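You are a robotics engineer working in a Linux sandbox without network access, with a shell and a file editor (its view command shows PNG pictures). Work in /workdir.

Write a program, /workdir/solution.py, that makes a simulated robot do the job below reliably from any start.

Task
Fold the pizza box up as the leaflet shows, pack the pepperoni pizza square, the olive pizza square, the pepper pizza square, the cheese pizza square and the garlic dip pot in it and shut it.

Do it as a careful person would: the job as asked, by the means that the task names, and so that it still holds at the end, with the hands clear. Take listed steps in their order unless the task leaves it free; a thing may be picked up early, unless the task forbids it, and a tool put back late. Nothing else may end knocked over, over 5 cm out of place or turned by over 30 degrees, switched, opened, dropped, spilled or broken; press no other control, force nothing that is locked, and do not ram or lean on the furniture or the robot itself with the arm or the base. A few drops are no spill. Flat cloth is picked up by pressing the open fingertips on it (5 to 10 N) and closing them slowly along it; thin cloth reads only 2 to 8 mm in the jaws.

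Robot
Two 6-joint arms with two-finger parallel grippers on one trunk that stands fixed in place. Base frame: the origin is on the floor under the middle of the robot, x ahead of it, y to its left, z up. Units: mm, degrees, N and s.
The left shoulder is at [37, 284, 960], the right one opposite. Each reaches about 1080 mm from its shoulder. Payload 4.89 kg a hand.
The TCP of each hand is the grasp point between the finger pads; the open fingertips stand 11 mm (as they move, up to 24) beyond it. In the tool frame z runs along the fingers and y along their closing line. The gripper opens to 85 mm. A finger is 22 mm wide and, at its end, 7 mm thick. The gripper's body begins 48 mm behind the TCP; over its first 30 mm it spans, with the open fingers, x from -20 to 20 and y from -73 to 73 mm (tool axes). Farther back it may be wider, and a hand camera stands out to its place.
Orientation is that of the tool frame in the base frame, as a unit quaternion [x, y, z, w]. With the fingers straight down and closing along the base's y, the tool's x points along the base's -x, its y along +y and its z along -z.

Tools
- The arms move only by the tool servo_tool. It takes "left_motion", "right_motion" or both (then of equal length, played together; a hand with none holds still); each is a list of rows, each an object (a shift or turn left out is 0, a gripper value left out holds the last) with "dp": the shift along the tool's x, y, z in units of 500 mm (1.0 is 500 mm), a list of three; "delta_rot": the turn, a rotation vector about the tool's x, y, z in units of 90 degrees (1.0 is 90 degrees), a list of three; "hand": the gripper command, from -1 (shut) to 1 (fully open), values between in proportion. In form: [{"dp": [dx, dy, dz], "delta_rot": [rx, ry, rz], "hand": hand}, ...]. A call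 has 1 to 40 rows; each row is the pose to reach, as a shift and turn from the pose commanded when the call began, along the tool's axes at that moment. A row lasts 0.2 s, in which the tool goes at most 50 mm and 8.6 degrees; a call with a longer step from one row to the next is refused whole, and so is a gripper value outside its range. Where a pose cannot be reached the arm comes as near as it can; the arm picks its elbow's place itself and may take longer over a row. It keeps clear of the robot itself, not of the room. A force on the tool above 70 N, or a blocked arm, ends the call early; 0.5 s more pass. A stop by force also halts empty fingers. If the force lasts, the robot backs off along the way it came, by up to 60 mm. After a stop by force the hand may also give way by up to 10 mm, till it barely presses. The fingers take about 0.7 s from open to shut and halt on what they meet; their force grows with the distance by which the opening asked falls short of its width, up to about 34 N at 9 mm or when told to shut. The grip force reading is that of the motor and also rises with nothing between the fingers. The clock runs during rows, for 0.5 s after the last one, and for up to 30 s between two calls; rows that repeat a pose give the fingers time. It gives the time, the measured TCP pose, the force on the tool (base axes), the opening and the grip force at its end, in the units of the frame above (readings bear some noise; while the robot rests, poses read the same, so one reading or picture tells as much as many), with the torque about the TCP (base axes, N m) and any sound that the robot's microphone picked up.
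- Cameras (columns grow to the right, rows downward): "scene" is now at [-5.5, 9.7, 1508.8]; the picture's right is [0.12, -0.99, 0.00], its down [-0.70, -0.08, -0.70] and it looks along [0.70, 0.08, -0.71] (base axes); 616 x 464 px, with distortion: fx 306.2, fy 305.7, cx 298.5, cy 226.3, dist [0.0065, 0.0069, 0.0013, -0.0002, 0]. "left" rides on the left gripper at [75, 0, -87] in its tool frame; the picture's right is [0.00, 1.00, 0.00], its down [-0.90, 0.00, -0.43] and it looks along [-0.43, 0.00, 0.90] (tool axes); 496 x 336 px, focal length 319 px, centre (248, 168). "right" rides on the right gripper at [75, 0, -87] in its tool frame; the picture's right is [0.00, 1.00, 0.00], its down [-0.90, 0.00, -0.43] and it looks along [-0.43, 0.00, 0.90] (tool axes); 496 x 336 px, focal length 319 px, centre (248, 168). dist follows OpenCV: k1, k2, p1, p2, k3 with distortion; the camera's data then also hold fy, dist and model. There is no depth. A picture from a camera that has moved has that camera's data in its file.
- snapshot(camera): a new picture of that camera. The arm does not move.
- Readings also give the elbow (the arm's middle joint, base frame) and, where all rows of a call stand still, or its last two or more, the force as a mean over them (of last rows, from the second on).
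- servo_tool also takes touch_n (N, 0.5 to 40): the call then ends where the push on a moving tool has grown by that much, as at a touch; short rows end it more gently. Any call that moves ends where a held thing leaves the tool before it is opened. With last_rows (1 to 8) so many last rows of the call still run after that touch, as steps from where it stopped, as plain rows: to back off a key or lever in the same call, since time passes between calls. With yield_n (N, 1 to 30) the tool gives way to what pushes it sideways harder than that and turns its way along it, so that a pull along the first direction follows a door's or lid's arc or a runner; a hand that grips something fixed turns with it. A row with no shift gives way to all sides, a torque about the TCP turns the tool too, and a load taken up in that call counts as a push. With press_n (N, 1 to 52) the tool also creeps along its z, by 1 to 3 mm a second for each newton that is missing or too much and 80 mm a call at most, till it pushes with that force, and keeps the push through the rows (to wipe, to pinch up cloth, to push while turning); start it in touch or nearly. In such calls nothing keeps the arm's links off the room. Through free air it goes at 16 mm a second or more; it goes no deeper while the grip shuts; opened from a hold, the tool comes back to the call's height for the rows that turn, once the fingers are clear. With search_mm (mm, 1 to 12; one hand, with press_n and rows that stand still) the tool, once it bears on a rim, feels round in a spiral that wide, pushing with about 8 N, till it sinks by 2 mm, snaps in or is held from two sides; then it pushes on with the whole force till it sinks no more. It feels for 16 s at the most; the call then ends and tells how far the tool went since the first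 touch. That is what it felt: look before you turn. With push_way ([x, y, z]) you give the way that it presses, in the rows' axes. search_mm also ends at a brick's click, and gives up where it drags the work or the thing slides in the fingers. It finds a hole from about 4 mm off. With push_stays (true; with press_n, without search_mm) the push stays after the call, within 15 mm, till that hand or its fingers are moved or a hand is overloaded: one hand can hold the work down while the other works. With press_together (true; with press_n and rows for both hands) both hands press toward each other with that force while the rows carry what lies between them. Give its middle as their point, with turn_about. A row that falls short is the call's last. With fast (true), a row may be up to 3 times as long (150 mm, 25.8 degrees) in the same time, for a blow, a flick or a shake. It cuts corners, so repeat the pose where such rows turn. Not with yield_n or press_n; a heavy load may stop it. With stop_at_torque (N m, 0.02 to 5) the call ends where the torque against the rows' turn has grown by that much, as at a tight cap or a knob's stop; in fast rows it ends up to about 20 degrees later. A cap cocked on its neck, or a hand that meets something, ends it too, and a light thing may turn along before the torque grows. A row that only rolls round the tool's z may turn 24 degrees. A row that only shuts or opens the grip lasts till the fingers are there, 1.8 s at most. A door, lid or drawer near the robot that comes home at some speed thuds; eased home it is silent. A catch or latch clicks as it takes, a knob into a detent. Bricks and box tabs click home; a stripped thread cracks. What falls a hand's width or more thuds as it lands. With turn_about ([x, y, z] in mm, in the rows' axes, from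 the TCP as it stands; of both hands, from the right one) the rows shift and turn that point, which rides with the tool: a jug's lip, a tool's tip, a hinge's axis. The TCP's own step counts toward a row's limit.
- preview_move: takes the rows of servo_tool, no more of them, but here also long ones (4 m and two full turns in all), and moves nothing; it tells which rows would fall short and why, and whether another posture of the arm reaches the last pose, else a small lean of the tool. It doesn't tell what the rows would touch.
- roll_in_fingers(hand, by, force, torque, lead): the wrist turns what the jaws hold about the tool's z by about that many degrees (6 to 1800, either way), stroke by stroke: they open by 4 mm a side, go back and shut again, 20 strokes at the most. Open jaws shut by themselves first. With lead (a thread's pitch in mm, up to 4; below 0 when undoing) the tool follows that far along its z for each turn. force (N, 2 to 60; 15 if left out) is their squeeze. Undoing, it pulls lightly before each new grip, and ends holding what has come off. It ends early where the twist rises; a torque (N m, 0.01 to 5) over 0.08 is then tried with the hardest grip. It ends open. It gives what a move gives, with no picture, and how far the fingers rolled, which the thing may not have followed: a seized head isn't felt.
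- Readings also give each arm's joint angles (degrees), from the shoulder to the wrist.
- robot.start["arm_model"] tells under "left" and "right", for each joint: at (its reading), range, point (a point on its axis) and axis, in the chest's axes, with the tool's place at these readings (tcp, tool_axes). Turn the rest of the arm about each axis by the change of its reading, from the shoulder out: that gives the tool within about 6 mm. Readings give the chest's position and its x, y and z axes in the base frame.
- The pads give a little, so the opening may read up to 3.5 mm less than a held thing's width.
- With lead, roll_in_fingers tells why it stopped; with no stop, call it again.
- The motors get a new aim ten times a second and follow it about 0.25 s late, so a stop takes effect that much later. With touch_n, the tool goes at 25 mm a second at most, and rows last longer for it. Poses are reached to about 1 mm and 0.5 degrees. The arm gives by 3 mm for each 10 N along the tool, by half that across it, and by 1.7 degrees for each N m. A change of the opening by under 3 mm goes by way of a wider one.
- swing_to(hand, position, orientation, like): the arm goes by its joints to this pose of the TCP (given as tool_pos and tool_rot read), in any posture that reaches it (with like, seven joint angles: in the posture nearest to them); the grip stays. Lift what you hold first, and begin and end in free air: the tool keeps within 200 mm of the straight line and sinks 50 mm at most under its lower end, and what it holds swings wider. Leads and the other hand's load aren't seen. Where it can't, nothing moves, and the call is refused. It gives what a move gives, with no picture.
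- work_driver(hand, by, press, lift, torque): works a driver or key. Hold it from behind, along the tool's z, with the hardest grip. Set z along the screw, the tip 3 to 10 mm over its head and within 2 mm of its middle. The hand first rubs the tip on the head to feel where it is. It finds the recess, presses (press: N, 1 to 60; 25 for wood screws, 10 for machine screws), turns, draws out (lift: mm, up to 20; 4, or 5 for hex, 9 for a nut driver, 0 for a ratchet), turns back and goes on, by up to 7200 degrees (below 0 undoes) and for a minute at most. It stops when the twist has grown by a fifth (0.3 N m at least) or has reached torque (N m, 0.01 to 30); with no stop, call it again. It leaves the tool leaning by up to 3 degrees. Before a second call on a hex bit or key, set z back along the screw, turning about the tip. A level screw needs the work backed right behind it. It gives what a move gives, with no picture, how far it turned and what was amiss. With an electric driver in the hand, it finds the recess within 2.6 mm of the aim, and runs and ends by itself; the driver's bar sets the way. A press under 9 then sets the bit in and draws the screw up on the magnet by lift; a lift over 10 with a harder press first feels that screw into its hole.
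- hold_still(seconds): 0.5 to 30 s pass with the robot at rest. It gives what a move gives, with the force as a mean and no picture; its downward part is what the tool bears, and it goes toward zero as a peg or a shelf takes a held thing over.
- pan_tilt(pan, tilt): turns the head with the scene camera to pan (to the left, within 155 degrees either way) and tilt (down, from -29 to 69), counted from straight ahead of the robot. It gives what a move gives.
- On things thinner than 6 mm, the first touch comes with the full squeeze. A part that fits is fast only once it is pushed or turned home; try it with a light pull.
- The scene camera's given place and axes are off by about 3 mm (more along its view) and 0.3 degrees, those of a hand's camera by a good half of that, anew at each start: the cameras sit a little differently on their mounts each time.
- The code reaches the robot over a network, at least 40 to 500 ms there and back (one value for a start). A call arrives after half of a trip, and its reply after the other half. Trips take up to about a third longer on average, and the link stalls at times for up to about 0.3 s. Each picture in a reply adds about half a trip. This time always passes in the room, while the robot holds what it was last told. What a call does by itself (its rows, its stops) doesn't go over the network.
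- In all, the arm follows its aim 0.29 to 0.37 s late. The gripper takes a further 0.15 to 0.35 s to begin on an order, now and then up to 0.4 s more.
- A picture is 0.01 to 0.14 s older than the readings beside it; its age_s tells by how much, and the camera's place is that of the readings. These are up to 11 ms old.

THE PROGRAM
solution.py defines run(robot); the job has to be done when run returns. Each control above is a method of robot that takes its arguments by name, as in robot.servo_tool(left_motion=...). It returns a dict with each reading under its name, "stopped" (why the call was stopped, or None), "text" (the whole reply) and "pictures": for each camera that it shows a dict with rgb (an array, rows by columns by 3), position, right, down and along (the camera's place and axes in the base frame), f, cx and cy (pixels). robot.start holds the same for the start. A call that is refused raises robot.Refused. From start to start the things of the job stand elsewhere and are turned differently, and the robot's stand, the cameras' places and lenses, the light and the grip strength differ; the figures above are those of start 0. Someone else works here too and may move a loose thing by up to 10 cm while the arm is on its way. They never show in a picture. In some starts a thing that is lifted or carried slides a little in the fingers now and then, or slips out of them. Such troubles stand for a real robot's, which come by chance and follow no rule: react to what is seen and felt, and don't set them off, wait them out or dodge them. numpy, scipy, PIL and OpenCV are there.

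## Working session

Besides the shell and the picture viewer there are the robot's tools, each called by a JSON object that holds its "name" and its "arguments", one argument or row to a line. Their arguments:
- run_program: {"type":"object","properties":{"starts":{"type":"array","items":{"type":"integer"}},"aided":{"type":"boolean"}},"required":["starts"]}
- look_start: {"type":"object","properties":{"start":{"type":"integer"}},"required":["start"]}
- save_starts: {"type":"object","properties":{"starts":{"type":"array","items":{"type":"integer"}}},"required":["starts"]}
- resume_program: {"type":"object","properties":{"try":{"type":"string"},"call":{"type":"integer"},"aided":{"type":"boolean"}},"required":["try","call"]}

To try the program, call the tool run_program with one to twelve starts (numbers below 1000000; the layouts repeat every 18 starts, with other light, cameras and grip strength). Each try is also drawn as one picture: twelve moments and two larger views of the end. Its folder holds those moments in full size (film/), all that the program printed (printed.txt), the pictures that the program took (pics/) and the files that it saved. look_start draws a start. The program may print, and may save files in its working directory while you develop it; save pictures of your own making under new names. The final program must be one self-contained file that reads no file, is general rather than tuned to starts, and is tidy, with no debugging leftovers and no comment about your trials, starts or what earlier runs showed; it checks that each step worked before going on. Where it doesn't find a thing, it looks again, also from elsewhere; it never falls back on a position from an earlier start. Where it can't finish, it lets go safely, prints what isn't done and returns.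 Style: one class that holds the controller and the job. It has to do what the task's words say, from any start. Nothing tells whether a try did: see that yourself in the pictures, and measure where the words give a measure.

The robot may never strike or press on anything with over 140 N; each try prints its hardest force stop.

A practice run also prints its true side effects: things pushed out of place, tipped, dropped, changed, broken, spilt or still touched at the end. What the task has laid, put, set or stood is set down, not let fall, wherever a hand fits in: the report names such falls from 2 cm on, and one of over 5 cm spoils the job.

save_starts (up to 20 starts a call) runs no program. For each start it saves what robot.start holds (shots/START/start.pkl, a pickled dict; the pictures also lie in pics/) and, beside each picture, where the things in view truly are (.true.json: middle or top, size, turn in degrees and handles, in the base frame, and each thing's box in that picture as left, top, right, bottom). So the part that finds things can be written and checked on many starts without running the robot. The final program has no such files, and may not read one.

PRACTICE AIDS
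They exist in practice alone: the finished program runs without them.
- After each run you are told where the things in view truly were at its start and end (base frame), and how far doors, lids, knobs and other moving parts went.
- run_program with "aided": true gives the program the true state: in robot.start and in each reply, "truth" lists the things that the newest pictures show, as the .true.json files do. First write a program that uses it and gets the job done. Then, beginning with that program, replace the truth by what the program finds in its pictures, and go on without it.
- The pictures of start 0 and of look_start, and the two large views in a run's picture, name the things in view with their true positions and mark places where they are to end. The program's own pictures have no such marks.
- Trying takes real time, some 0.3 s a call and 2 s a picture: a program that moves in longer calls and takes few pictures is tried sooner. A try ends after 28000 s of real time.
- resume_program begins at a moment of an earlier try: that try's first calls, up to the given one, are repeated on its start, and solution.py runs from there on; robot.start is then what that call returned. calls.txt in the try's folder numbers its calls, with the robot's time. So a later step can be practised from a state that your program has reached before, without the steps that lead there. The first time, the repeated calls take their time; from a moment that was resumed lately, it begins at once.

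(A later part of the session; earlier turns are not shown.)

```bash
cd /workdir; sed -n 1,430p final.py
```

```text
"""Fold a pizza box up from its flat blank, pack it and shut it.

Box frame: the origin lies on the table under the middle of the box's floor, u runs across the
blank away from the robot, v along it (front wall at v < 0, lid at v > 0) and z up.
A pose is (TCP position, tool axes, opening of the jaws or None). Units: mm, degrees, N.
"""
import re
from collections import namedtuple
from functools import cache, partial

import cv2
import numpy as np
from scipy.ndimage import gaussian_filter1d
from scipy.spatial.transform import Rotation

U, V, UP = np.eye(3)
HANDS = ("left", "right")
CAMERAS = ("scene", *HANDS)
ARM_BASE = {"left": np.array([60, 420, 960.0]), "right": np.array([60, -420, 960.0])}
REACH = 800                                   # longest span asked of upper arm and forearm
CAMERA_PLACE = np.array([75, 0, -87.0])       # hand camera, in the tool frame
CAMERA_AXIS = np.array([-0.43, 0, 0.903])
USUAL_TABLE_HEIGHT = 740.0                    # where the measurement of the height begins
CARD_TONE = np.array([1, -1.35, 0.35], np.float32)    # mix of log colours that ignores shadows

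POT = "garlic dip pot"
SLOTS = {"pepperoni pizza square": (51, 49), "olive pizza square": (-51, 49),
         "pepper pizza square": (51, -47), "cheese pizza square": (-51, -47), POT: (0, 1)}

Food = namedtuple("Food", "name top heading")         # middle of its top, heading of its short side


def sin(degrees):
    return np.sin(np.radians(degrees))


def cos(degrees):
    return np.cos(np.radians(degrees))


def unit(vector):
    return np.asarray(vector, float) / np.linalg.norm(vector, axis=-1, keepdims=True)


def rot(axis, degrees):
    return Rotation.from_rotvec(unit(axis) * degrees, degrees=True).as_matrix()


def turn_between(first, second):
    """Rotation vector, in degrees and in the first frame, that leads to the second frame."""
    return Rotation.from_matrix(first.T @ second).as_rotvec(degrees=True)


def heading(axes):
    return np.degrees(np.arctan2(axes[1, 0], axes[0, 0]))


def frame(z, y):
    """Tool axes with the fingers along z, closing along y."""
    return np.stack([np.cross(y, z), y, z], axis=1).astype(float)


def lean(along=0, roll=0, across=0):
    """Tool axes in the box frame: fingers down and rolled, then tipped toward +v and toward -u."""
    return rot(U, along) @ rot(V, across) @ frame(-UP, V) @ rot(UP, roll)


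def tip_length(opening):
    """How far the fingertips stand beyond the TCP."""
    return 24 - 58 * (0.996 - np.sqrt(1 - ((opening / 2 - 5.2) / 58) ** 2))


def panel_way(angle):
    """Direction (inward, up) of a panel that is folded up by this angle."""
    return np.array([-cos(angle), sin(angle)])


def refined(stages, parts):
    """A table of stages with each interval divided into so many parts."""
    return np.concatenate([np.linspace(a, b, parts, endpoint=False) for a, b in zip(stages, stages[1:])] + [stages[-1:]])


def rectangle(half_u, half_v):
    return np.array([(half_u, half_v), (-half_u, half_v), (-half_u, -half_v), (half_u, -half_v)], float)


class PizzaBoxJob:
    """Controller, eyes and job steps. A check that fails raises RuntimeError."""

    def __init__(self, robot):
        self.robot = robot
        self.now = robot.start
        self.aim = {hand: self.pose(hand) for hand in HANDS}
        self.heard = ""
        self.holder = None                    # the hand that presses the box onto the table
        self.origin = np.array([0, 0, USUAL_TABLE_HEIGHT])
        self.axes = np.eye(3)
        self.box_seen = False
        self.panels = self.blank()
        self.bent = dict.fromkeys(self.panels, 0.0)
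        self.table_edge = None                # a point on the table's front edge
        self.table_axes = None
        self.tray = None                      # middle and axes
        self.mounts = {camera: np.zeros(6) for camera in CAMERAS}     # measured shift and turn of each camera
        self.taken_from = None                # while the right hand holds food, the pose at which it took it

    @staticmethod
    def blank():
        """The panels as they lie flat. Name: (parent, point on the crease, its axis, outline)."""
        def both_sides(*half):
            return list(half) + [(-u, v) for u, v in reversed(half)]

        panels = {
            "floor": (None, (0, 0), U, rectangle(96.5, 101.5)),
            "front": ("floor", (0, -101.5), -U, both_sides((96, -101.5), (96, -149.5))),
            "top": ("front", (0, -149.5), -U, both_sides((94, -149.5), (94, -156.3))),
            "inner": ("top", (0, -156.3), -U, both_sides(
                (93.4, -156.3), (90.4, -202.2), (69, -202.2), (69, -205), (36, -205), (36, -202.2))),
            "back": ("floor", (0, 101.5), U, both_sides((96, 101.5), (96, 149.5))),
            "lid": ("back", (0, 149.5), U, both_sides((93, 149.5), (93, 343.8))),
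            "flap": ("lid", (0, 342.4), U, both_sides((86.8, 342.4), (75.8, 382.3))),
        }
        side = np.array([(96.5, -100), (144, -100), (144, 96), (96.5, 96)])
        ear = np.array([(99, 98), (142.2, 98), (142.2, 137), (132, 155.7), (99, 155.7)])
        wing = np.array([(93, 153), (117, 172.3), (131.7, 198.5), (131.7, 320.7), (93, 335.7)])
        for su in (-1, 1):
            panels["side", su] = ("floor", (su * 96.5, 0), -su * V, side * (su, 1))
            panels["wing", su] = ("lid", (su * 92, 0), -su * V, wing * (su, 1))
            for sv in (-1, 1):
                panels["ear", su, sv] = (("side", su), (0, sv * 98 - 2), sv * U, ear * (su, sv) - (0, 2))
        return panels

    @staticmethod
    def check(condition, trouble):
        if not condition:
            raise RuntimeError(trouble)

    # ------------------------------------------------------------------ readings and frames

    def pose(self, hand):
        return np.array(self.now[hand + "_tool_pos"]), Rotation.from_quat(self.now[hand + "_tool_rot"]).as_matrix()

    def force(self, hand):
        """Force on the tool, in the box frame."""
        return self.axes.T @ self.now[hand + "_contact_force"]

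    def opening(self, hand):
        return self.now[hand + "_width"]

    def tip(self, hand):
        """The point between the fingertips, in the box frame."""
        place, tool = self.pose(hand)
        return self.in_box(place + tip_length(self.opening(hand)) * tool[:, 2])

    def in_box(self, points):
        return (points - self.origin) @ self.axes

    def in_base(self, points):
        return self.origin + np.asarray(points, float) @ self.axes.T

    def at(self, tip, tool, opening=0):
        """The pose for a fingertip point and tool axes that are given in the box frame."""
        tool = self.axes @ tool
        return self.in_base(tip) - tip_length(opening) * tool[:, 2], tool, opening

    def shifted(self, hand, shift=(0, 0, 0), opening=None):
        """The commanded pose, moved by a shift that is given in the box frame."""
        return self.aim[hand][0] + self.axes @ shift, self.aim[hand][1], opening

    @staticmethod
    def wrist(hand, place, tool):
        """For a pose: the span of the arm, and the tool's axes were the last joint at zero."""
        joint = place - 242.1 * tool[:, 2] - ARM_BASE[hand]
        offset = np.sign(ARM_BASE[hand][1]) * np.arcsin(133.3 / np.hypot(*joint[:2]))
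        swing = np.arctan2(joint[1], joint[0]) + offset
        normal = np.array([-np.sin(swing), np.cos(swing), 0])
        link = unit(np.cross(tool[:, 2], normal))
        span = np.linalg.norm(np.cross(joint - 100 * link, normal))
        return span, frame(tool[:, 2], np.cross(link, tool[:, 2]))

    def span(self, hand, pose):
        return self.wrist(hand, *pose[:2])[0]

    def reaching(self, hand, points, tool, offset):
        """The tool's axes, leaned as far as it takes to bring a point of the tool to all the points."""
        axis = np.cross(points[0] - ARM_BASE[hand], UP)
        for angle in range(0, 50, 3):
            leaned = rot(axis, angle) @ tool
            if all(self.span(hand, (point - leaned @ offset, leaned)) < REACH for point in points):
                break
        return leaned

    def within_reach(self, hand, tip, tools):
        """The first of the tool axes with which the fingertips reach a point, all in the box frame."""
        return next((tool for tool in tools if self.span(hand, self.at(tip, tool)) < REACH), tools[-1])

    # ------------------------------------------------------------------ motion

    def rows(self, hand, poses, step=45, turn=8, start=None):
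        """Rows that lead in straight lines through the poses."""
        place, tool = (start or self.aim[hand])[:2]
        rows = []
        for goal, goal_tool, opening in poses:
            twist = turn_between(tool, goal_tool)
            count = int(np.ceil(max(1, np.linalg.norm(goal - place) / step, np.linalg.norm(twist) / turn)))
            for part in np.arange(1, count + 1) / count:
                partway = Rotation.from_rotvec(twist * part, degrees=True).as_matrix()
                rows.append((place + (goal - place) * part, tool @ partway, opening))
            place, tool = goal, goal_tool
        return rows

    def route(self, hand, poses):
        """Rows through free air that roll the tool the way round which the last joint allows."""
        place, tool = self.aim[hand]
        rows = []
        for goal, goal_tool, opening in poses:
            zero, goal_zero = self.wrist(hand, place, tool)[1], self.wrist(hand, goal, goal_tool)[1]
            roll, goal_roll = heading(zero.T @ tool), heading(goal_zero.T @ goal_tool)
            twist = turn_between(zero, goal_zero)
            turning = np.linalg.norm(twist + (goal_roll - roll) * UP)
            count = int(np.ceil(max(1, np.linalg.norm(goal - place) / 45, turning / 8)))
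            for part in np.arange(1, count + 1) / count:
                partway = zero @ Rotation.from_rotvec(twist * part, degrees=True).as_matrix()
                rows.append((place + (goal - place) * part, partway @ rot(UP, roll + (goal_roll - roll) * part), opening))
            place, tool = goal, goal_tool
        return rows

    def play(self, motions, **options):
        """Play a list of poses for each hand named. Tells whether the move ended at a touch."""
        while any(motions.values()):
            motions = {hand: self.rows(hand, poses, 48, 8.4) for hand, poses in motions.items()}
            length = max(len(rows) for rows in motions.values())
            motions = {hand: rows + rows[-1:] * (length - len(rows)) for hand, rows in motions.items()}
            self.send({hand: rows[:40] for hand, rows in motions.items()}, options)
            stopped, done = self.now["stopped"], 40
            if stopped and "as was asked" in stopped:
                return True
            if stopped:
                self.check("held thing left" in stopped, stopped)
                done = int(re.search(r"row (\d+)", stopped).group(1))
                done -= done == length > 1
            self.check("out of reach" not in self.now["text"], "a pose is out of reach")
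            motions = {hand: rows[done:] for hand, rows in motions.items()}
        return False

    def send(self, motions, options):
        """Make one call of servo_tool and keep track of the commanded poses."""
        arguments = dict(options)
        for hand, rows in motions.items():
            place, tool = self.aim[hand]
            arguments[hand + "_motion"] = [
                {"dp": list(tool.T @ (goal - place) / 500), "delta_rot": list(turn_between(tool, goal_tool) / 90),
                 **({} if opening is None else {"hand": float(np.clip(opening / 42.5 - 1, -1, 1))})}
                for goal, goal_tool, opening in rows]
        self.now = self.robot.servo_tool(**arguments)
        self.heard += " ".join(re.findall(r"heard:.*", self.now["text"]))
        stopped = self.now["stopped"] or ""
        for hand, rows in motions.items():
            goal, goal_tool, _ = rows[-1]
            place, tool = self.pose(hand)
            force = np.array(self.now[hand + "_contact_force"])
            if "the measured one" in stopped or "out of reach" in self.now["text"]:
                self.aim[hand] = place, tool
            elif stopped or "press_n" in options:
                give = tool @ (tool.T @ force * (0.15, 0.15, 0.3))
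                self.aim[hand] = place - give, goal_tool if np.linalg.norm(turn_between(tool, goal_tool)) < 1.7 else tool
            elif np.linalg.norm(force) < 2 and not options:
                error = place - goal
                self.aim[hand] = goal + error * (1 if np.linalg.norm(error) > 3 else 0.5), goal_tool
            else:
                self.aim[hand] = goal, goal_tool

    def move(self, hand, poses, step=45, turn=8, **options):
        return self.play({hand: self.rows(hand, poses, step, turn)}, **options)

    def travel(self, hand, *poses):
        self.play({hand: self.route(hand, poses)})

    def feel(self, hand, pose, newtons):
        """Move slowly toward a pose. Tells whether something was touched on the way."""
        return self.move(hand, [pose], step=4, touch_n=newtons)

    def press(self, hand, newtons, way=-UP, shift=(0, 0, 0), rows=7):
        """Push along a way of the box frame, and keep the push up after the call."""
        pose = self.shifted(hand, shift)
        self.play({hand: [pose] * rows}, press_n=newtons, push_stays=True, push_way=list(pose[1].T @ self.axes @ way))

    def rise(self, hand, height, opening=None):
        """Go straight up until the fingertips are that high over the table."""
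        rest = max(20, height - self.tip(hand)[2])
        self.move(hand, [self.shifted(hand, 20 * UP, opening), self.shifted(hand, rest * UP, opening)], step=30)
        self.aim[hand] = self.pose(hand)

    # ------------------------------------------------------------------ pictures

    def picture(self, camera):
        picture = dict(self.robot.snapshot(camera=camera)["pictures"][camera])
        picture["log"] = np.log(cv2.GaussianBlur(picture["rgb"].astype(np.float32), (0, 0), 0.7) + 4)
        picture["axes"] = np.stack([picture["right"], picture["down"], picture["along"]], axis=1)
        picture["camera"] = camera
        self.remount(picture, self.mounts[camera])
        return picture

    @staticmethod
    def remount(picture, change):
        """Shift and turn a picture's camera along its own axes."""
        picture["position"] = picture["position"] + picture["axes"] @ change[:3]
        picture["axes"] = picture["axes"] @ Rotation.from_rotvec(change[3:]).as_matrix()

    @staticmethod
    def pixels(picture, points):
        seen = (points - picture["position"]) @ picture["axes"]
        x, y = np.moveaxis(seen[..., :2] / np.maximum(seen[..., 2:], 10), -1, 0)
        k1, k2, p1, p2, _ = picture.get("dist", np.zeros(5))
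        r2 = x * x + y * y
        gain = 1 + k1 * r2 + k2 * r2 * r2
        x, y = x * gain + 2 * p1 * x * y + p2 * (r2 + 2 * x * x), y * gain + p1 * (r2 + 2 * y * y) + 2 * p2 * x * y
        focal = picture["f"], picture.get("fy", picture["f"])
        return np.stack([x, y], axis=-1) * focal + (picture["cx"] - 0.5, picture["cy"] - 0.5)

    def colours(self, picture, points):
        """Log colours at a two-dimensional array of points; zero outside the picture."""
        return cv2.remap(picture["log"], self.pixels(picture, points).astype(np.float32), None, cv2.INTER_LINEAR)

    @staticmethod
    def grid(middle, half_u, half_v, pitch, axes=np.eye(3)):
        """Points of a level grid; rows run along u, columns along v."""
        u, v = (np.arange(-round(half / pitch), round(half / pitch) + 1) * pitch for half in (half_u, half_v))
        return middle + u[:, None, None] * axes[:, 0] + v[None, :, None] * axes[:, 1]

    @staticmethod
    def filled(polygons, half, pitch):
        """Cover of the cells of a square grid by polygons that are given from its middle."""
        cells = round(half / pitch)
        mask = np.zeros((3 * (2 * cells + 1),) * 2, np.uint8)
        for polygon in polygons:
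            corners = (polygon[:, 1::-1] / pitch + cells) * 3 + 1
            cv2.fillPoly(mask, [np.round(corners * 16).astype(np.int32)], 255, shift=4)
        return cv2.resize(mask, None, fx=1 / 3, fy=1 / 3, interpolation=cv2.INTER_AREA).astype(np.float32) / 255

    @staticmethod
    def match(evidence, stencil, headings):
        """For each cell the best score and heading. A stencil gives the areas that should be high and low."""
        scores = []
        for angle in headings:
            high, low = stencil(angle)
            kernel = high / high.sum() - low / low.sum()
            scores.append(cv2.filter2D(evidence.astype(np.float32), -1, kernel, borderType=cv2.BORDER_CONSTANT))
        return np.max(scores, axis=0), np.asarray(headings)[np.argmax(scores, axis=0)]

    def table_map(self, scene):
        """The table's plane from above: points, and card tone and brightness compared with the bare table."""
        points = self.grid(np.array([750, 150, self.origin[2]]), 500, 750, 5)
        colours = self.colours(scene, points)
        tone, light = colours @ CARD_TONE, colours[..., 1]
        bright = light > np.percentile(light, 85)
        return points, tone - np.percentile(tone[bright], 40), light - np.median(light[bright])

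    # ------------------------------------------------------------------ finding the box

    def shape(self):
        """The panels as they are folded now. Name: (corners in the box frame, normal, lies flat)."""
        placed, shape = {None: (np.eye(3), 1.5 * UP, True)}, {}
        for name, (parent, crease, axis, outline) in self.panels.items():
            turn, shift, flat = placed[parent]
            fold, crease = rot(axis, self.bent[name]), np.array([*crease, 0])
            turn, shift, flat = turn @ fold, shift + turn @ (crease - fold @ crease), flat and not self.bent[name]
            placed[name] = turn, shift, flat
            shape[name] = np.array(outline) @ turn[:, :2].T + shift, turn[:, 2], flat
        return shape

    def search_box(self, scene):
        """Match the box's silhouette on the table. Takes the best place, unless the known one does as well."""
        points, tone, light = self.table_map(scene)
        evidence = np.clip(tone / 0.045 - 1, -1, 1) * ((light > -1.7) & (abs(tone - 0.05) < 0.17))
        outlines = [corners for corners, _, _ in self.shape().values()]

        def stencil(angle):
            eye = scene["position"] - self.origin
            turned = [corners @ rot(UP, angle).T for corners in outlines]
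            inside = self.filled([eye + (c - eye) * eye[2] / (eye[2] - c[:, 2:]) for c in turned], 650 if self.bent["back"] else 430, 5)
            return inside, cv2.dilate(inside, np.ones((11, 11))) - inside

        yaw, seen, distance = heading(self.axes), self.box_seen, np.linalg.norm(points - self.origin, axis=-1)
        for _ in range(2):
            score, angle = self.match(evidence, stencil, yaw + (np.arange(-42, 43, 3) if seen else np.arange(-75, 76, 3)))
            score[seen & (distance > 160)] = 0
            best = np.unravel_index(score.argmax(), score.shape)
            if score[best] < 0.6 or seen and score[(distance < 9) & (abs(angle - yaw) < 4)].max(initial=0) > 0.88 * score[best]:
                break
            self.origin, self.axes, self.box_seen = points[best], rot(UP, angle[best]), True
        return score[best] > 0.6

    def find_edges(self, picture, leeway):
        """Points on the box's silhouette, their outward normals, how far out the edge is seen, and weights."""
        shape = self.shape()
        firm = ("front", "top", ("side", -1), ("side", 1)) if self.bent["inner"] > 80 else ()
        cover = np.zeros(picture["log"].shape[:2], np.uint8)
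        points, normals, thickness = [], [], []
        for name, (corners, normal, flat) in shape.items():
            corners = self.in_base(corners)
            cv2.fillPoly(cover, [np.clip(self.pixels(picture, corners), -9999, 9999).round().astype(np.int32)], 1)
            for start, end in zip(corners, np.roll(corners, 1, axis=0)) if flat or name in firm else ():
                along = np.arange(4, np.linalg.norm(end - start) - 3.9, 4)
                out = unit(np.cross(end - start, start - picture["position"]))
                out *= np.sign(out @ (start - corners.mean(axis=0)))
                points += [start + unit(end - start) * distance for distance in along]
                normals += [out] * len(along)
                thickness += [1.5 * abs(out @ self.axes @ normal)] * len(along)
        points, normals, thickness = np.array(points), np.array(normals), np.array(thickness)
        pitch = np.maximum((points - picture["position"]) @ picture["along"], 100) / picture["f"]
        beyond = self.pixels(picture, points + normals * (4 + 1.5 * pitch[:, None])).astype(np.float32)
        free = cv2.remap(cover, beyond[None], None, cv2.INTER_NEAREST, borderValue=1)[0] == 0
        if free.sum() < 10:
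            return points[:0], normals[:0], pitch[:0], pitch[:0]
        points, normals, thickness, pitch = points[free], normals[free], thickness[free], pitch[free]

        pixel = np.median(pitch)
        reach = int(2 * leeway / pixel) + 1
        across = np.arange(-reach - 8, reach + 9) * pixel / 2
        colours = self.colours(picture, points[:, None] + normals[:, None] * across[:, None])
        cardness = colours @ CARD_TONE - 0.04 * colours[..., 1]
        drop = -gaussian_filter1d(cardness, 3, axis=1, order=1)[:, 8:-8] * 7.5
        peak, each = drop.argmax(axis=1), np.arange(len(points))
        dimmest = np.minimum(colours[each, peak + 2, 1], colours[each, peak + 14, 1])
        good = ((drop[each, peak] > 0.035) & (drop[each, peak] < 0.22) & (peak > 0) & (peak < 2 * reach)
                & (dimmest > np.percentile(picture["log"][..., 1], 95) - 1.5))
        offsets = across[peak + 8] - thickness
        return points[good], normals[good], offsets[good], 1 / (0.5 + 0.5 * pitch[good])
```

```bash
cd /workdir; sed -n 430,850p final.py
```

```text
    def find_feet(self, picture, leeway):
        """Like find_edges, for the lines inside the box where the dim walls meet the bright floor."""
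        lines = [((su * 95, -86), (su * 95, 88), -su * U) for su in (-1, 1)] + [((-88, -93), (88, -93), V)]
        lines += [((su * 44, 94.5), (su * 88, 94.5), -V) for su in (-1, 1)]
        points, inward = [], []
        for start, end, way in lines:
            count = int(np.linalg.norm(np.subtract(end, start)) / 3)
            points += list(np.linspace((*start, 3), (*end, 3), count))
            inward += [way] * count
        points, inward = np.array(points), np.array(inward)
        sight = self.in_box(picture["position"]) - points
        pitch = np.linalg.norm(sight, axis=1) / picture["f"]
        at_rim = points + sight * 48 / sight[:, 2:]
        seen = (np.sum((at_rim - points) * inward, axis=1) > 3.5 * pitch) & (abs(at_rim[:, :2]).max(axis=1) < 93)
        points, inward, sight = self.in_base(points), inward @ self.axes.T, unit(sight) @ self.axes.T
        for hand in set(HANDS) - {picture["camera"]}:
            place, tool = self.pose(hand)
            for back, radius in ((-10, 25), (30, 45), (70, 65), (130, 65), (190, 65), (250, 90)):
                seen &= np.linalg.norm(np.cross(place - back * tool[:, 2] - points, sight), axis=1) > radius
        if seen.sum() < 10:
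            return points[:0], points[:0], pitch[:0], pitch[:0]
        points, inward, sight, pitch = points[seen], inward[seen], sight[seen], pitch[seen]

        pixel = np.median(pitch)
        reach = int(2 * leeway / pixel) + 1
        across = np.arange(-reach - 8, reach + 9) * pixel / 2
        light = self.colours(picture, points[:, None] + inward[:, None] * across[:, None])[..., 1]
        rise = gaussian_filter1d(np.exp(light - light.max(axis=1, keepdims=True)), 1.5, axis=1, order=1)[:, 8:-8] * 6
        peak, each = rise.argmax(axis=1), np.arange(len(points))
        good = ((rise[each, peak] > 0.12) & (peak > 0) & (peak < 2 * reach)
                & (light.min(axis=1) > np.percentile(picture["log"][..., 1], 95) - 2.6))
        return points[good], inward[good], across[peak + 8][good], 1 / (0.5 + 0.5 * pitch[good])

    def fit_box(self, pictures, height=False, mounts=False):
        """Fit the box's place to its edges, if asked also the table's height and the cameras' mounts.

        Tells how firmly the edges fix the place.
        """
        find = self.find_feet if self.bent["back"] else self.find_edges
        mount_scatter = np.repeat([1.2, 0.002, 0.6, 0.001, 0.6, 0.001], 3)
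        pull = np.r_[0.05, 0.05, 0.05, 0.05, mount_scatter ** -2]
        for leeway in (14, 8, 5):
            effects, offsets, weights = [], [], []
            for picture in pictures:
                points, normals, offset, weight = find(picture, leeway)
                effect = np.zeros((len(points), 22))
                effect[:, :3] = normals * (1, 1, height)
                effect[:, 3] = np.cross(points - self.origin, normals)[:, 2] / 100
                first = 4 + 6 * CAMERAS.index(picture["camera"])
                effect[:, first:first + 3] = -normals @ picture["axes"] * mounts
                effect[:, first + 3:first + 6] = np.cross(normals, points - picture["position"]) @ picture["axes"] * mounts
                effects.append(effect), offsets.append(offset), weights.append(weight)
            effect, offsets, weights = map(np.concatenate, (effects, offsets, weights))
            so_far = np.concatenate([np.zeros(4), *self.mounts.values()]) * mounts
            change = np.zeros(22)
            for spread in (8, 4, 2, 1.2, 1.2):
                trusted = effect.T * weights ** 2 / (1 + (weights * (offsets - effect @ change) / spread) ** 2) ** 2
                change = np.linalg.solve(trusted @ effect + np.diag(pull), trusted @ offsets - pull * so_far)
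            self.origin = self.origin + change[:3]
            self.axes = rot(UP, np.degrees(change[3] / 100)) @ self.axes
            for camera, mount in zip(CAMERAS, change[4:].reshape(3, 6)):
                self.mounts[camera] = self.mounts[camera] + mount
                for picture in pictures:
                    self.remount(picture, mount * (picture["camera"] == camera))
        return np.linalg.eigvalsh(trusted[[0, 1, 3]] @ effect[:, [0, 1, 3]])[0]

    def view_pose(self, hand, point, tool, distance):
        """The pose from which the hand's camera looks at a point of the base frame."""
        sight = CAMERA_PLACE + distance * CAMERA_AXIS
        tool = self.reaching(hand, [point], tool, sight)
        return point - tool @ sight, tool, 85

    def view_box(self, hand, roll, farther=0):
        """Rows that bring a hand's camera over its own end of the blank, or over the folded box."""
        if self.bent["back"]:
            spot, distance, tool = ((0, 0, 0), 340, lean(-25, -90)) if hand == "left" else ((0, 15, 0), 320, lean(0, roll))
        elif hand == "left":
            spot, distance, tool = (0, 250, 0), 330, lean(0, roll)
        else:
            spot, distance, tool = (0, -140, 0), 310, lean(0, roll)
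        return self.route(hand, [self.view_pose(hand, self.in_base(spot), self.axes @ tool, distance + farther)])

    def locate(self, **rolls):
        """Measure the box's place with the head camera and those of the hands named, each at the given roll."""
        known = self.origin, self.axes
        for farther in (0, 0, 60, 120):
            looked_at = self.origin
            self.play({hand: self.view_box(hand, roll, farther) for hand, roll in rolls.items()})
            pictures = [self.picture(camera) for camera in ("scene", *rolls)]
            self.origin, self.axes = known
            self.search_box(pictures[0])
            if self.fit_box(pictures) > 1.5 and np.linalg.norm(self.origin - looked_at) < 40:
                return pictures
        self.origin, self.axes = known
        self.check(False, "the box is not seen well enough")

    # ------------------------------------------------------------------ the table and the tray

    def find_table_edge(self, scene):
        """The long step from light to dark between the blank and the robot."""
        best = 0
        for angle in heading(self.axes) + np.arange(-60, 50, 0.75):
            axes = rot(UP, angle)
            points = self.grid(self.origin - 170 * axes[:, 0], 220, 380, 4, axes)[:, ::3]
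            light = self.colours(scene, points)[..., 1]
            step = np.clip(light[6:] - light[:-6], -0.3, 1.5).mean(axis=1) ** 2 + np.clip(light[4:-2] - light[2:-4], 0, 1).mean(axis=1)
            if step.max() > best:
                best, row, found = step.max(), step.argmax(), (axes, points, light)
        self.table_axes, points, light = found
        clear = light[row + 6] - light[row] > 0.7
        self.check(clear.sum() > 15, "the table's edge is not found")
        profile = np.median(np.exp(light[row:row + 10, clear] - light[row + 9, clear]), axis=1)
        inward = 4 * np.interp(0.8, np.maximum.accumulate(profile), np.arange(10))
        self.table_edge = points[row].mean(axis=0) + inward * self.table_axes[:, 0]

    def find_tray(self, scene):
        """The dark rectangle on the table, beside the box."""
        points, _, light = self.table_map(scene)

        def stencil(angle):
            inner, rim, outer = (self.filled([rectangle(145 + grown, 95 + grown) @ rot(UP, angle)[:2, :2].T], 200, 5)
                                 for grown in (-16, 0, 14))
            return rim - inner, outer - rim

        score, angle = self.match(np.clip(-light / 0.9, 0, 1), stencil, np.arange(-90, 90, 3))
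        depth, beside = ((points - self.table_edge) @ self.table_axes[:, axis] for axis in (0, 1))
        score *= (depth > 60) & (depth < 520) & (beside < -150) & (beside > -650)
        best = np.unravel_index(score.argmax(), score.shape)
        self.check(score[best] > 0.35, "the tray is not found")
        self.tray = points[best], rot(UP, angle[best])

    def ridge_map(self, picture, middle, half, height):
        """A level patch that high over the table: points, tone, and the tone's ridges whatever their contrast."""
        points = self.grid(middle * (1, 1, 0) + (self.origin[2] + height) * UP, half, half, 1.5)
        colours = self.colours(picture, points)
        tone = colours @ CARD_TONE
        lit = colours[..., 1] > np.percentile(picture["log"][..., 1], 95) - 2.6
        slope = np.array(np.gradient(cv2.GaussianBlur(tone, (0, 0), 0.7)))
        way = slope / np.sqrt((slope ** 2).sum(axis=0) + 0.015 ** 2) * cv2.erode(lit.astype(np.uint8), np.ones((3, 3)))
        return points, tone, -np.gradient(way[0], axis=0) - np.gradient(way[1], axis=1)

    def find_squares(self, picture, middle, half):
        """Pizza squares by their rim of sauce."""
        @cache
        def rim(angle):
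            cheese, whole = (self.filled([rectangle(26 - inset, 33 - inset) @ rot(UP, angle)[:2, :2].T], 45, 1.5)
                             for inset in (4.5, 0))
            return whole - cheese, cheese

        points, _, ridges = self.ridge_map(picture, middle, half, 20.5)
        squares = []
        while True:
            score, angle = self.match(ridges, rim, np.arange(-90, 90, 3))
            best = np.unravel_index(score.argmax(), score.shape)
            if score[best] < 0.34:
                return squares
            squares.append(Food(self.topping(picture, points[best], angle[best]) + " pizza square", points[best], angle[best]))
            ridges[np.all(abs((points - points[best]) @ rot(UP, angle[best])) < (33, 40, 1), axis=-1)] = 0

    def topping(self, picture, middle, angle):
        """What lies on a square's cheese: red discs, green rings, dark rings or nothing."""
        colours = self.colours(picture, self.grid(middle, 19, 26, 1, rot(UP, angle)))
        tone = colours @ CARD_TONE
        dark, green = (cv2.morphologyEx(layer, cv2.MORPH_BLACKHAT, np.ones((7, 7))).mean() for layer in (colours[..., 0], tone))
        if np.mean(tone - np.percentile(tone, 25) > 0.3) > 0.15:
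            return "pepperoni"
        return "cheese" if dark < 0.075 else "pepper" if green > 0.26 * dark else "olive"

    def find_pot(self, picture, middle, half):
        """The dip pot by its round, green lid."""
        circle = np.stack([cos(np.arange(360)), sin(np.arange(360))], axis=1)
        lid, outer = (self.filled([radius * circle], 36, 1.5) for radius in (24.5, 31))
        points, tone, ridges = self.ridge_map(picture, middle, half, 23.5)
        green = np.clip((np.median(picture["log"] @ CARD_TONE) - tone) / 0.25, 0, 1)
        roundness, greenness = (self.match(evidence, lambda _: (lid, outer - lid), [0])[0] for evidence in (-ridges, green))
        score = roundness * np.maximum(greenness, 0)
        return [Food(POT, points.reshape(-1, 3)[score.argmax()], None)] if score.max() > 0.11 else []

    def find_food(self, picture, middle, half):
        """The food that is seen within that distance of a point. Nothing can lie where the box's walls stand."""
        found = self.find_squares(picture, middle, half) + self.find_pot(picture, middle, half)
        return [food for food in found if not 78 < abs(self.in_box(food.top)[:2]).max() < 128]

    def rest_pose(self, hand):
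        """A pose beside the head camera's view of the table."""
        return ARM_BASE[hand] + (430, 0, 130), lean(), 85

    def survey(self):
        """Find the blank, the table's edge and the tray with the head camera."""
        for pan in (None, 10, 35, -15):
            if pan is not None:
                self.play({hand: self.route(hand, [self.rest_pose(hand)]) for hand in HANDS})
                self.robot.pan_tilt(pan=pan, tilt=45)
            scene = self.picture("scene")
            if self.search_box(scene) and self.fit_box([scene], height=True) > 2:
                self.find_table_edge(scene)
                self.find_tray(scene)
                return scene
        self.check(False, "the blank is not found")

    def feel_height(self):
        """Measure the table's height by a touch on the middle of the blank."""
        tool = self.axes.T @ self.reaching("left", [self.in_base((0, 30, 60))], self.axes @ lean(0, 90), tip_length(0) * UP)
        self.travel("left", self.at((0, 30, 100), tool), self.at((0, 30, 36), tool))
        self.check(self.feel("left", self.at((0, 30, -25), tool), 4), "the blank is not felt")
        self.origin = self.origin + (self.tip("left")[2] - 2.4 - 9 * np.linalg.norm(tool[:2, 2])) * UP
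        self.rise("left", 100)

    def look_round(self):
        """Find the things, and measure the cameras' mounts from views of the blank at two rolls of each hand."""
        overview = self.survey()
        self.feel_height()
        scene_mount = self.mounts["scene"]
        pictures = self.locate(left=0, right=0)
        origin = self.origin
        pictures += self.locate(left=90, right=-90)
        self.check(np.linalg.norm(self.origin - origin) < 8, "the blank moved between two looks")
        self.fit_box(pictures, mounts=True)
        self.remount(overview, self.mounts["scene"] - scene_mount)
        self.find_table_edge(overview)
        self.find_tray(overview)

    # ------------------------------------------------------------------ placing and holding the box

    def place_by_edge(self, depth, gap):
        """The place that far in from the table's edge whose distance from the tray along the edge is the gap."""
        middle, axes = self.tray
        corners = middle + rectangle(145, 95) @ axes[:, :2].T
        rim = np.concatenate([np.linspace(a, b, 20) for a, b in zip(corners, np.roll(corners, 1, axis=0))])
        u, v, _ = ((rim - self.table_edge) @ self.table_axes).T
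        clearance = np.clip(abs(u - depth) - 160, 0, 120) / 2
        return (self.table_edge + self.table_axes @ (depth, np.max(v - clearance) + gap, 0)) * (1, 1, 0) + self.origin * UP

    def work_place(self):
        """Middle and axes for the box: along the table's edge, or turned to the robot once the lid is up."""
        if not self.bent["back"]:
            return self.place_by_edge(114, 246), self.table_axes
        axes = rot(UP, 8)
        extent = 100 * abs(self.table_axes[:, 0] @ axes).sum()
        return self.place_by_edge(extent + 8, extent + 58), axes

    def well_placed(self, slack=1.0):
        """Whether the box is at its work place. It has nothing to be moved by until a side stands."""
        origin, axes = self.work_place()
        u, v, _ = (self.origin - origin) @ axes / slack
        return not self.standing_sides() or (abs(u) < 8 and -10 < v < 20 and abs(heading(axes.T @ self.axes)) < 3 * slack)

    def standing_sides(self):
        return [su for su in (-1, 1) if self.bent["side", su]]

    def carry(self):
        """Slide the box to its work place by a side."""
        su = self.standing_sides()[0]
        slope = self.bent["side", su]

        def grip(height, opening):
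            return self.at((su * (96.5 + height * cos(slope)), 0, height), lean(0, 90, su * (90 - slope)), opening)

        self.travel("left", grip(120, 44), grip(64, 44))
        self.check(not self.feel("left", grip(27, 44), 3), "the fingers met the box")
        self.move("left", [grip(27, opening) for opening in (30, 15, 0, 0, 0, 0)])
        self.check(1.5 < self.opening("left") < 8, "the side is not in the fingers")
        self.origin, self.axes = self.work_place()
        self.move("left", [grip(28, 0)], step=14, turn=3)
        self.move("left", [grip(28, opening) for opening in (15, 30, 40, 40)])
        self.rise("left", 110)

    def arrange(self):
        """Move the box until it lies where both hands can work on it."""
        self.release()
        self.park("right")
        for _ in range(4):
            self.locate(left=90)
            if self.well_placed():
                return
            self.carry()
        self.check(False, "the box does not slide into place")

    def hold(self, hand, spot, tool, look=True, **rolls):
        """Have a hand press the box's floor down, and measure the box with the other, whose roll is given."""
        def holding():
            return self.force(hand)[2] > 15 and np.linalg.norm(self.tip(hand)[:2] - spot) < 16 and self.well_placed(2)

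        if self.holder == hand and holding():
            return self.locate(**rolls) if look else None
        for _ in range(3):
            self.release()
            if not self.well_placed(2):
                self.arrange()
            leaned = self.axes.T @ self.reaching(hand, [self.in_base((*spot, 110))], self.axes @ tool, tip_length(0) * UP)
            self.play({other: self.view_box(other, roll) for other, roll in rolls.items()})
            self.travel(hand, self.at((*spot, 110), leaned), self.at((*spot, 60), leaned))
            self.holder = hand
            if self.feel(hand, self.at((*spot, -8), leaned), 5) and self.tip(hand)[2] < 14:
                self.press(hand, 31, shift=1.5 * unit(self.in_box(ARM_BASE[hand]) * (1, 1, 0)))
            self.locate(**rolls)
            if holding():
                return
        self.check(False, "the box cannot be held down")

    def release(self):
        if self.holder:
            self.rise(self.holder, 120)
        self.holder = None

    # ------------------------------------------------------------------ lifting flat panels

    def pad_pose(self, edge, inward, camera, depth, height):
        """Jaws half open, with the outer finger's pad that far inward of an edge and the camera toward a side."""
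        across = inward * cos(5) + UP * sin(5)
        tool = frame(inward * sin(5) - UP * cos(5), across)
        if tool[:, 0] @ camera < 0:
            tool = tool @ rot(UP, 180)
        return self.at(edge + inward * depth + UP * height + across * 25, tool, 50)

    def engage(self, hand, edge, inward, camera, depth, newtons, approach=False):
        """Set the outer finger on the table and push its pad against the edge. Tells how far inward that is."""
        pose = partial(self.pad_pose, edge, inward, camera, depth - 8)
        if approach:
            self.travel(hand, pose(75), pose(28))
        else:
            self.move(hand, [pose(7)])
        self.check(self.feel(hand, pose(-8), 3), "no table beside the edge")
        self.check(self.tip(hand)[2] < (5.3 if approach else 12), "something lies beside the edge")
        self.press(hand, newtons, inward, 5 * inward + max(-0.7, 1.2 - self.tip(hand)[2]) * UP, rows=9)
        return (self.tip(hand) - edge) @ inward - self.opening(hand) / 2

    @staticmethod
    def preload(angle, push):
        """How far to aim beyond a panel's edge (inward, up) to push along the panel and to bend its crease."""
        return (5 * min(1, angle / 18) * panel_way(angle + 90) - push * panel_way(angle)) / (3.2, 2.2)

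    def scoop(self, hand, edge, inward, camera, length, angle):
        """Lift a panel by the friction of a pad on its edge and let it spring back. Tells where the edge was."""
        plane = np.stack([inward, UP], axis=1)
        rim = lambda a: length * panel_way(a) + 1.5 * panel_way(a - 90)
        depth = 0
        for attempt in range(6):
            depth = self.engage(hand, edge, inward, camera, depth, 16, approach=attempt == 0)
            self.check(abs(depth) < 14, "the edge is not where it was seen")
            start = rim(0) + self.preload(0, -self.force(hand) @ inward)
            self.move(hand, [self.shifted(hand, plane @ (rim(a) + self.preload(a, 18 + attempt) - start))
                             for a in np.r_[0, 0, np.linspace(0, angle, int(angle / 3.8) + 1)]])
            held = self.force(hand) @ plane @ panel_way(angle) > 3
            self.move(hand, [self.shifted(hand, plane @ step) for step in ((-10, 2), (length * (cos(angle) - 1) - 18, -4))])
            self.aim[hand] = self.pose(hand)
            if held:
                return depth
        self.check(False, "the edge slips off the finger")

    # ------------------------------------------------------------------ the steps of the leaflet

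    def fold_side(self):
        """Fold a side far past upright, so that it springs back to stand.

        The near side comes first, unless the holding hand would have to lean over it to reach the box.
        """
        if self.standing_sides():
            su = -self.standing_sides()[0]
            self.arrange()
        else:
            su = 1 if self.span("right", self.at((-18, -55, 110), lean(33, -90))) > REACH + 15 else -1
        spot = (-18, -55) if su < 0 else (0, -15) if self.standing_sides() else (-18, -15)
        self.hold("right", spot, self.within_reach("right", (*spot, 110), [lean(33, -90, -a) for a in range(0, 25, 3)]), left=90)
        edge, inward, hand, first, over = np.array([su * 144.5, spot[1] + 43, 0]), -su * U, "left", 38, 148
        plane = np.stack([inward, UP], axis=1)
        depth = self.scoop(hand, edge, inward, V, 48, first)
        depth = self.engage(hand, edge, inward, V, depth, 11)
        self.check(abs(depth) < 16, "the side's edge is not felt")
        rest = 0.6 * (first - 13)
        rim = lambda a: 48 * panel_way(a) + 1.5 * panel_way(a - 90)
        tip = lambda a: rim(a) - (rim(rest)[1] + 0.9) * panel_way(max(a, 85))
        path = lambda a: tip(a) + self.preload(a, np.interp(a, (15, 40, 70), (9, 5, 0)))
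        start = tip(rest) + self.preload(0, -self.force(hand) @ inward)
        self.move(hand, [self.shifted(hand, plane @ (path(a) - start))
                         for a in np.r_[np.linspace(rest, 50, 7), np.linspace(50, over, 11)[1:]]])
        goal = self.pad_pose(edge, inward, V, depth + tip(over)[0] - tip(rest)[0], 1.5 + tip(over)[1])[0]
        self.move(hand, [self.shifted(hand, 1.15 * (goal - self.pose(hand)[0]) @ self.axes)] * 15)
        resisted = np.linalg.norm(self.force(hand)) > 4
        way_back = [path(a) - path(over) for a in np.linspace(over, 0.55 * over, 5)[1:]]
        way_back += [way_back[-1] + step for step in ((-8, 10), (-12, 50))]
        self.move(hand, [self.shifted(hand, plane @ step) for step in way_back])
        self.aim[hand] = self.pose(hand)
        self.check(resisted, "the side slipped off the finger")
        self.bent.update({("side", su): 84, ("ear", su, 1): -10, ("ear", su, -1): -10})

    def fold_ear(self, su, sv):
        """Sweep an ear inward and pinch it flat against its side; it springs back square."""
        if sv > 0:
            self.hold("right", (0, -15), lean(33, -90), look=su < 0, left=90)
            hand, tool = "left", lean(0, 90)
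        else:
            self.hold("left", (0, 45), lean(-20, 90), look=su > 0, right=-90)
            hand, tool = "right", self.within_reach("right", (su * 141, -138, 70), [lean(a, -90) for a in range(0, 41, 4)])

        def finger(u, v, opening, z=12):
            return self.at((su * (u + opening / 2), sv * v, z), tool, opening)

        self.travel(hand, finger(138, 138, 6, 75))
        self.move(hand, [finger(142, 134, 8)])
        sweep = ((100, 137), (78, 130), (70, 112), (66, 92), (62, 78), (71, 74))
        self.move(hand, [finger(u, v, 42) for u, v in sweep] + [finger(85, 74, 14)] * 8, step=18)
        self.move(hand, [finger(69, 74, 46)] * 3 + [finger(62, 85, 46), finger(66, 122, 46, 16), finger(66, 122, 46, 64),
                                                    finger(70, 97, 46, 62)], step=25)
        standing = self.feel(hand, finger(70, 97, 46, 34), 2)
        self.rise(hand, 80)
        self.check(standing, "the ear is not felt across its corner")
        self.bent["ear", su, sv] = 90

    def roll_front(self):
        """Raise the front wall, turn its inner wall down over the ears and press the tabs into their slots."""
        self.hold("left", (0, 45), lean(-20, 90), right=-90)
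        hand = "right"
        if not self.bent["inner"]:
            self.scoop(hand, np.array([0, -201.0, 0]), V, U, 48, 68)
            self.bent.update(top=12, inner=12)
        crease = np.array([-100.5, 1.5])

        def face(wall, bend, distance):
            """A point (v, z) on the inner wall's outside, for the front wall's angle and the bend after it."""
```

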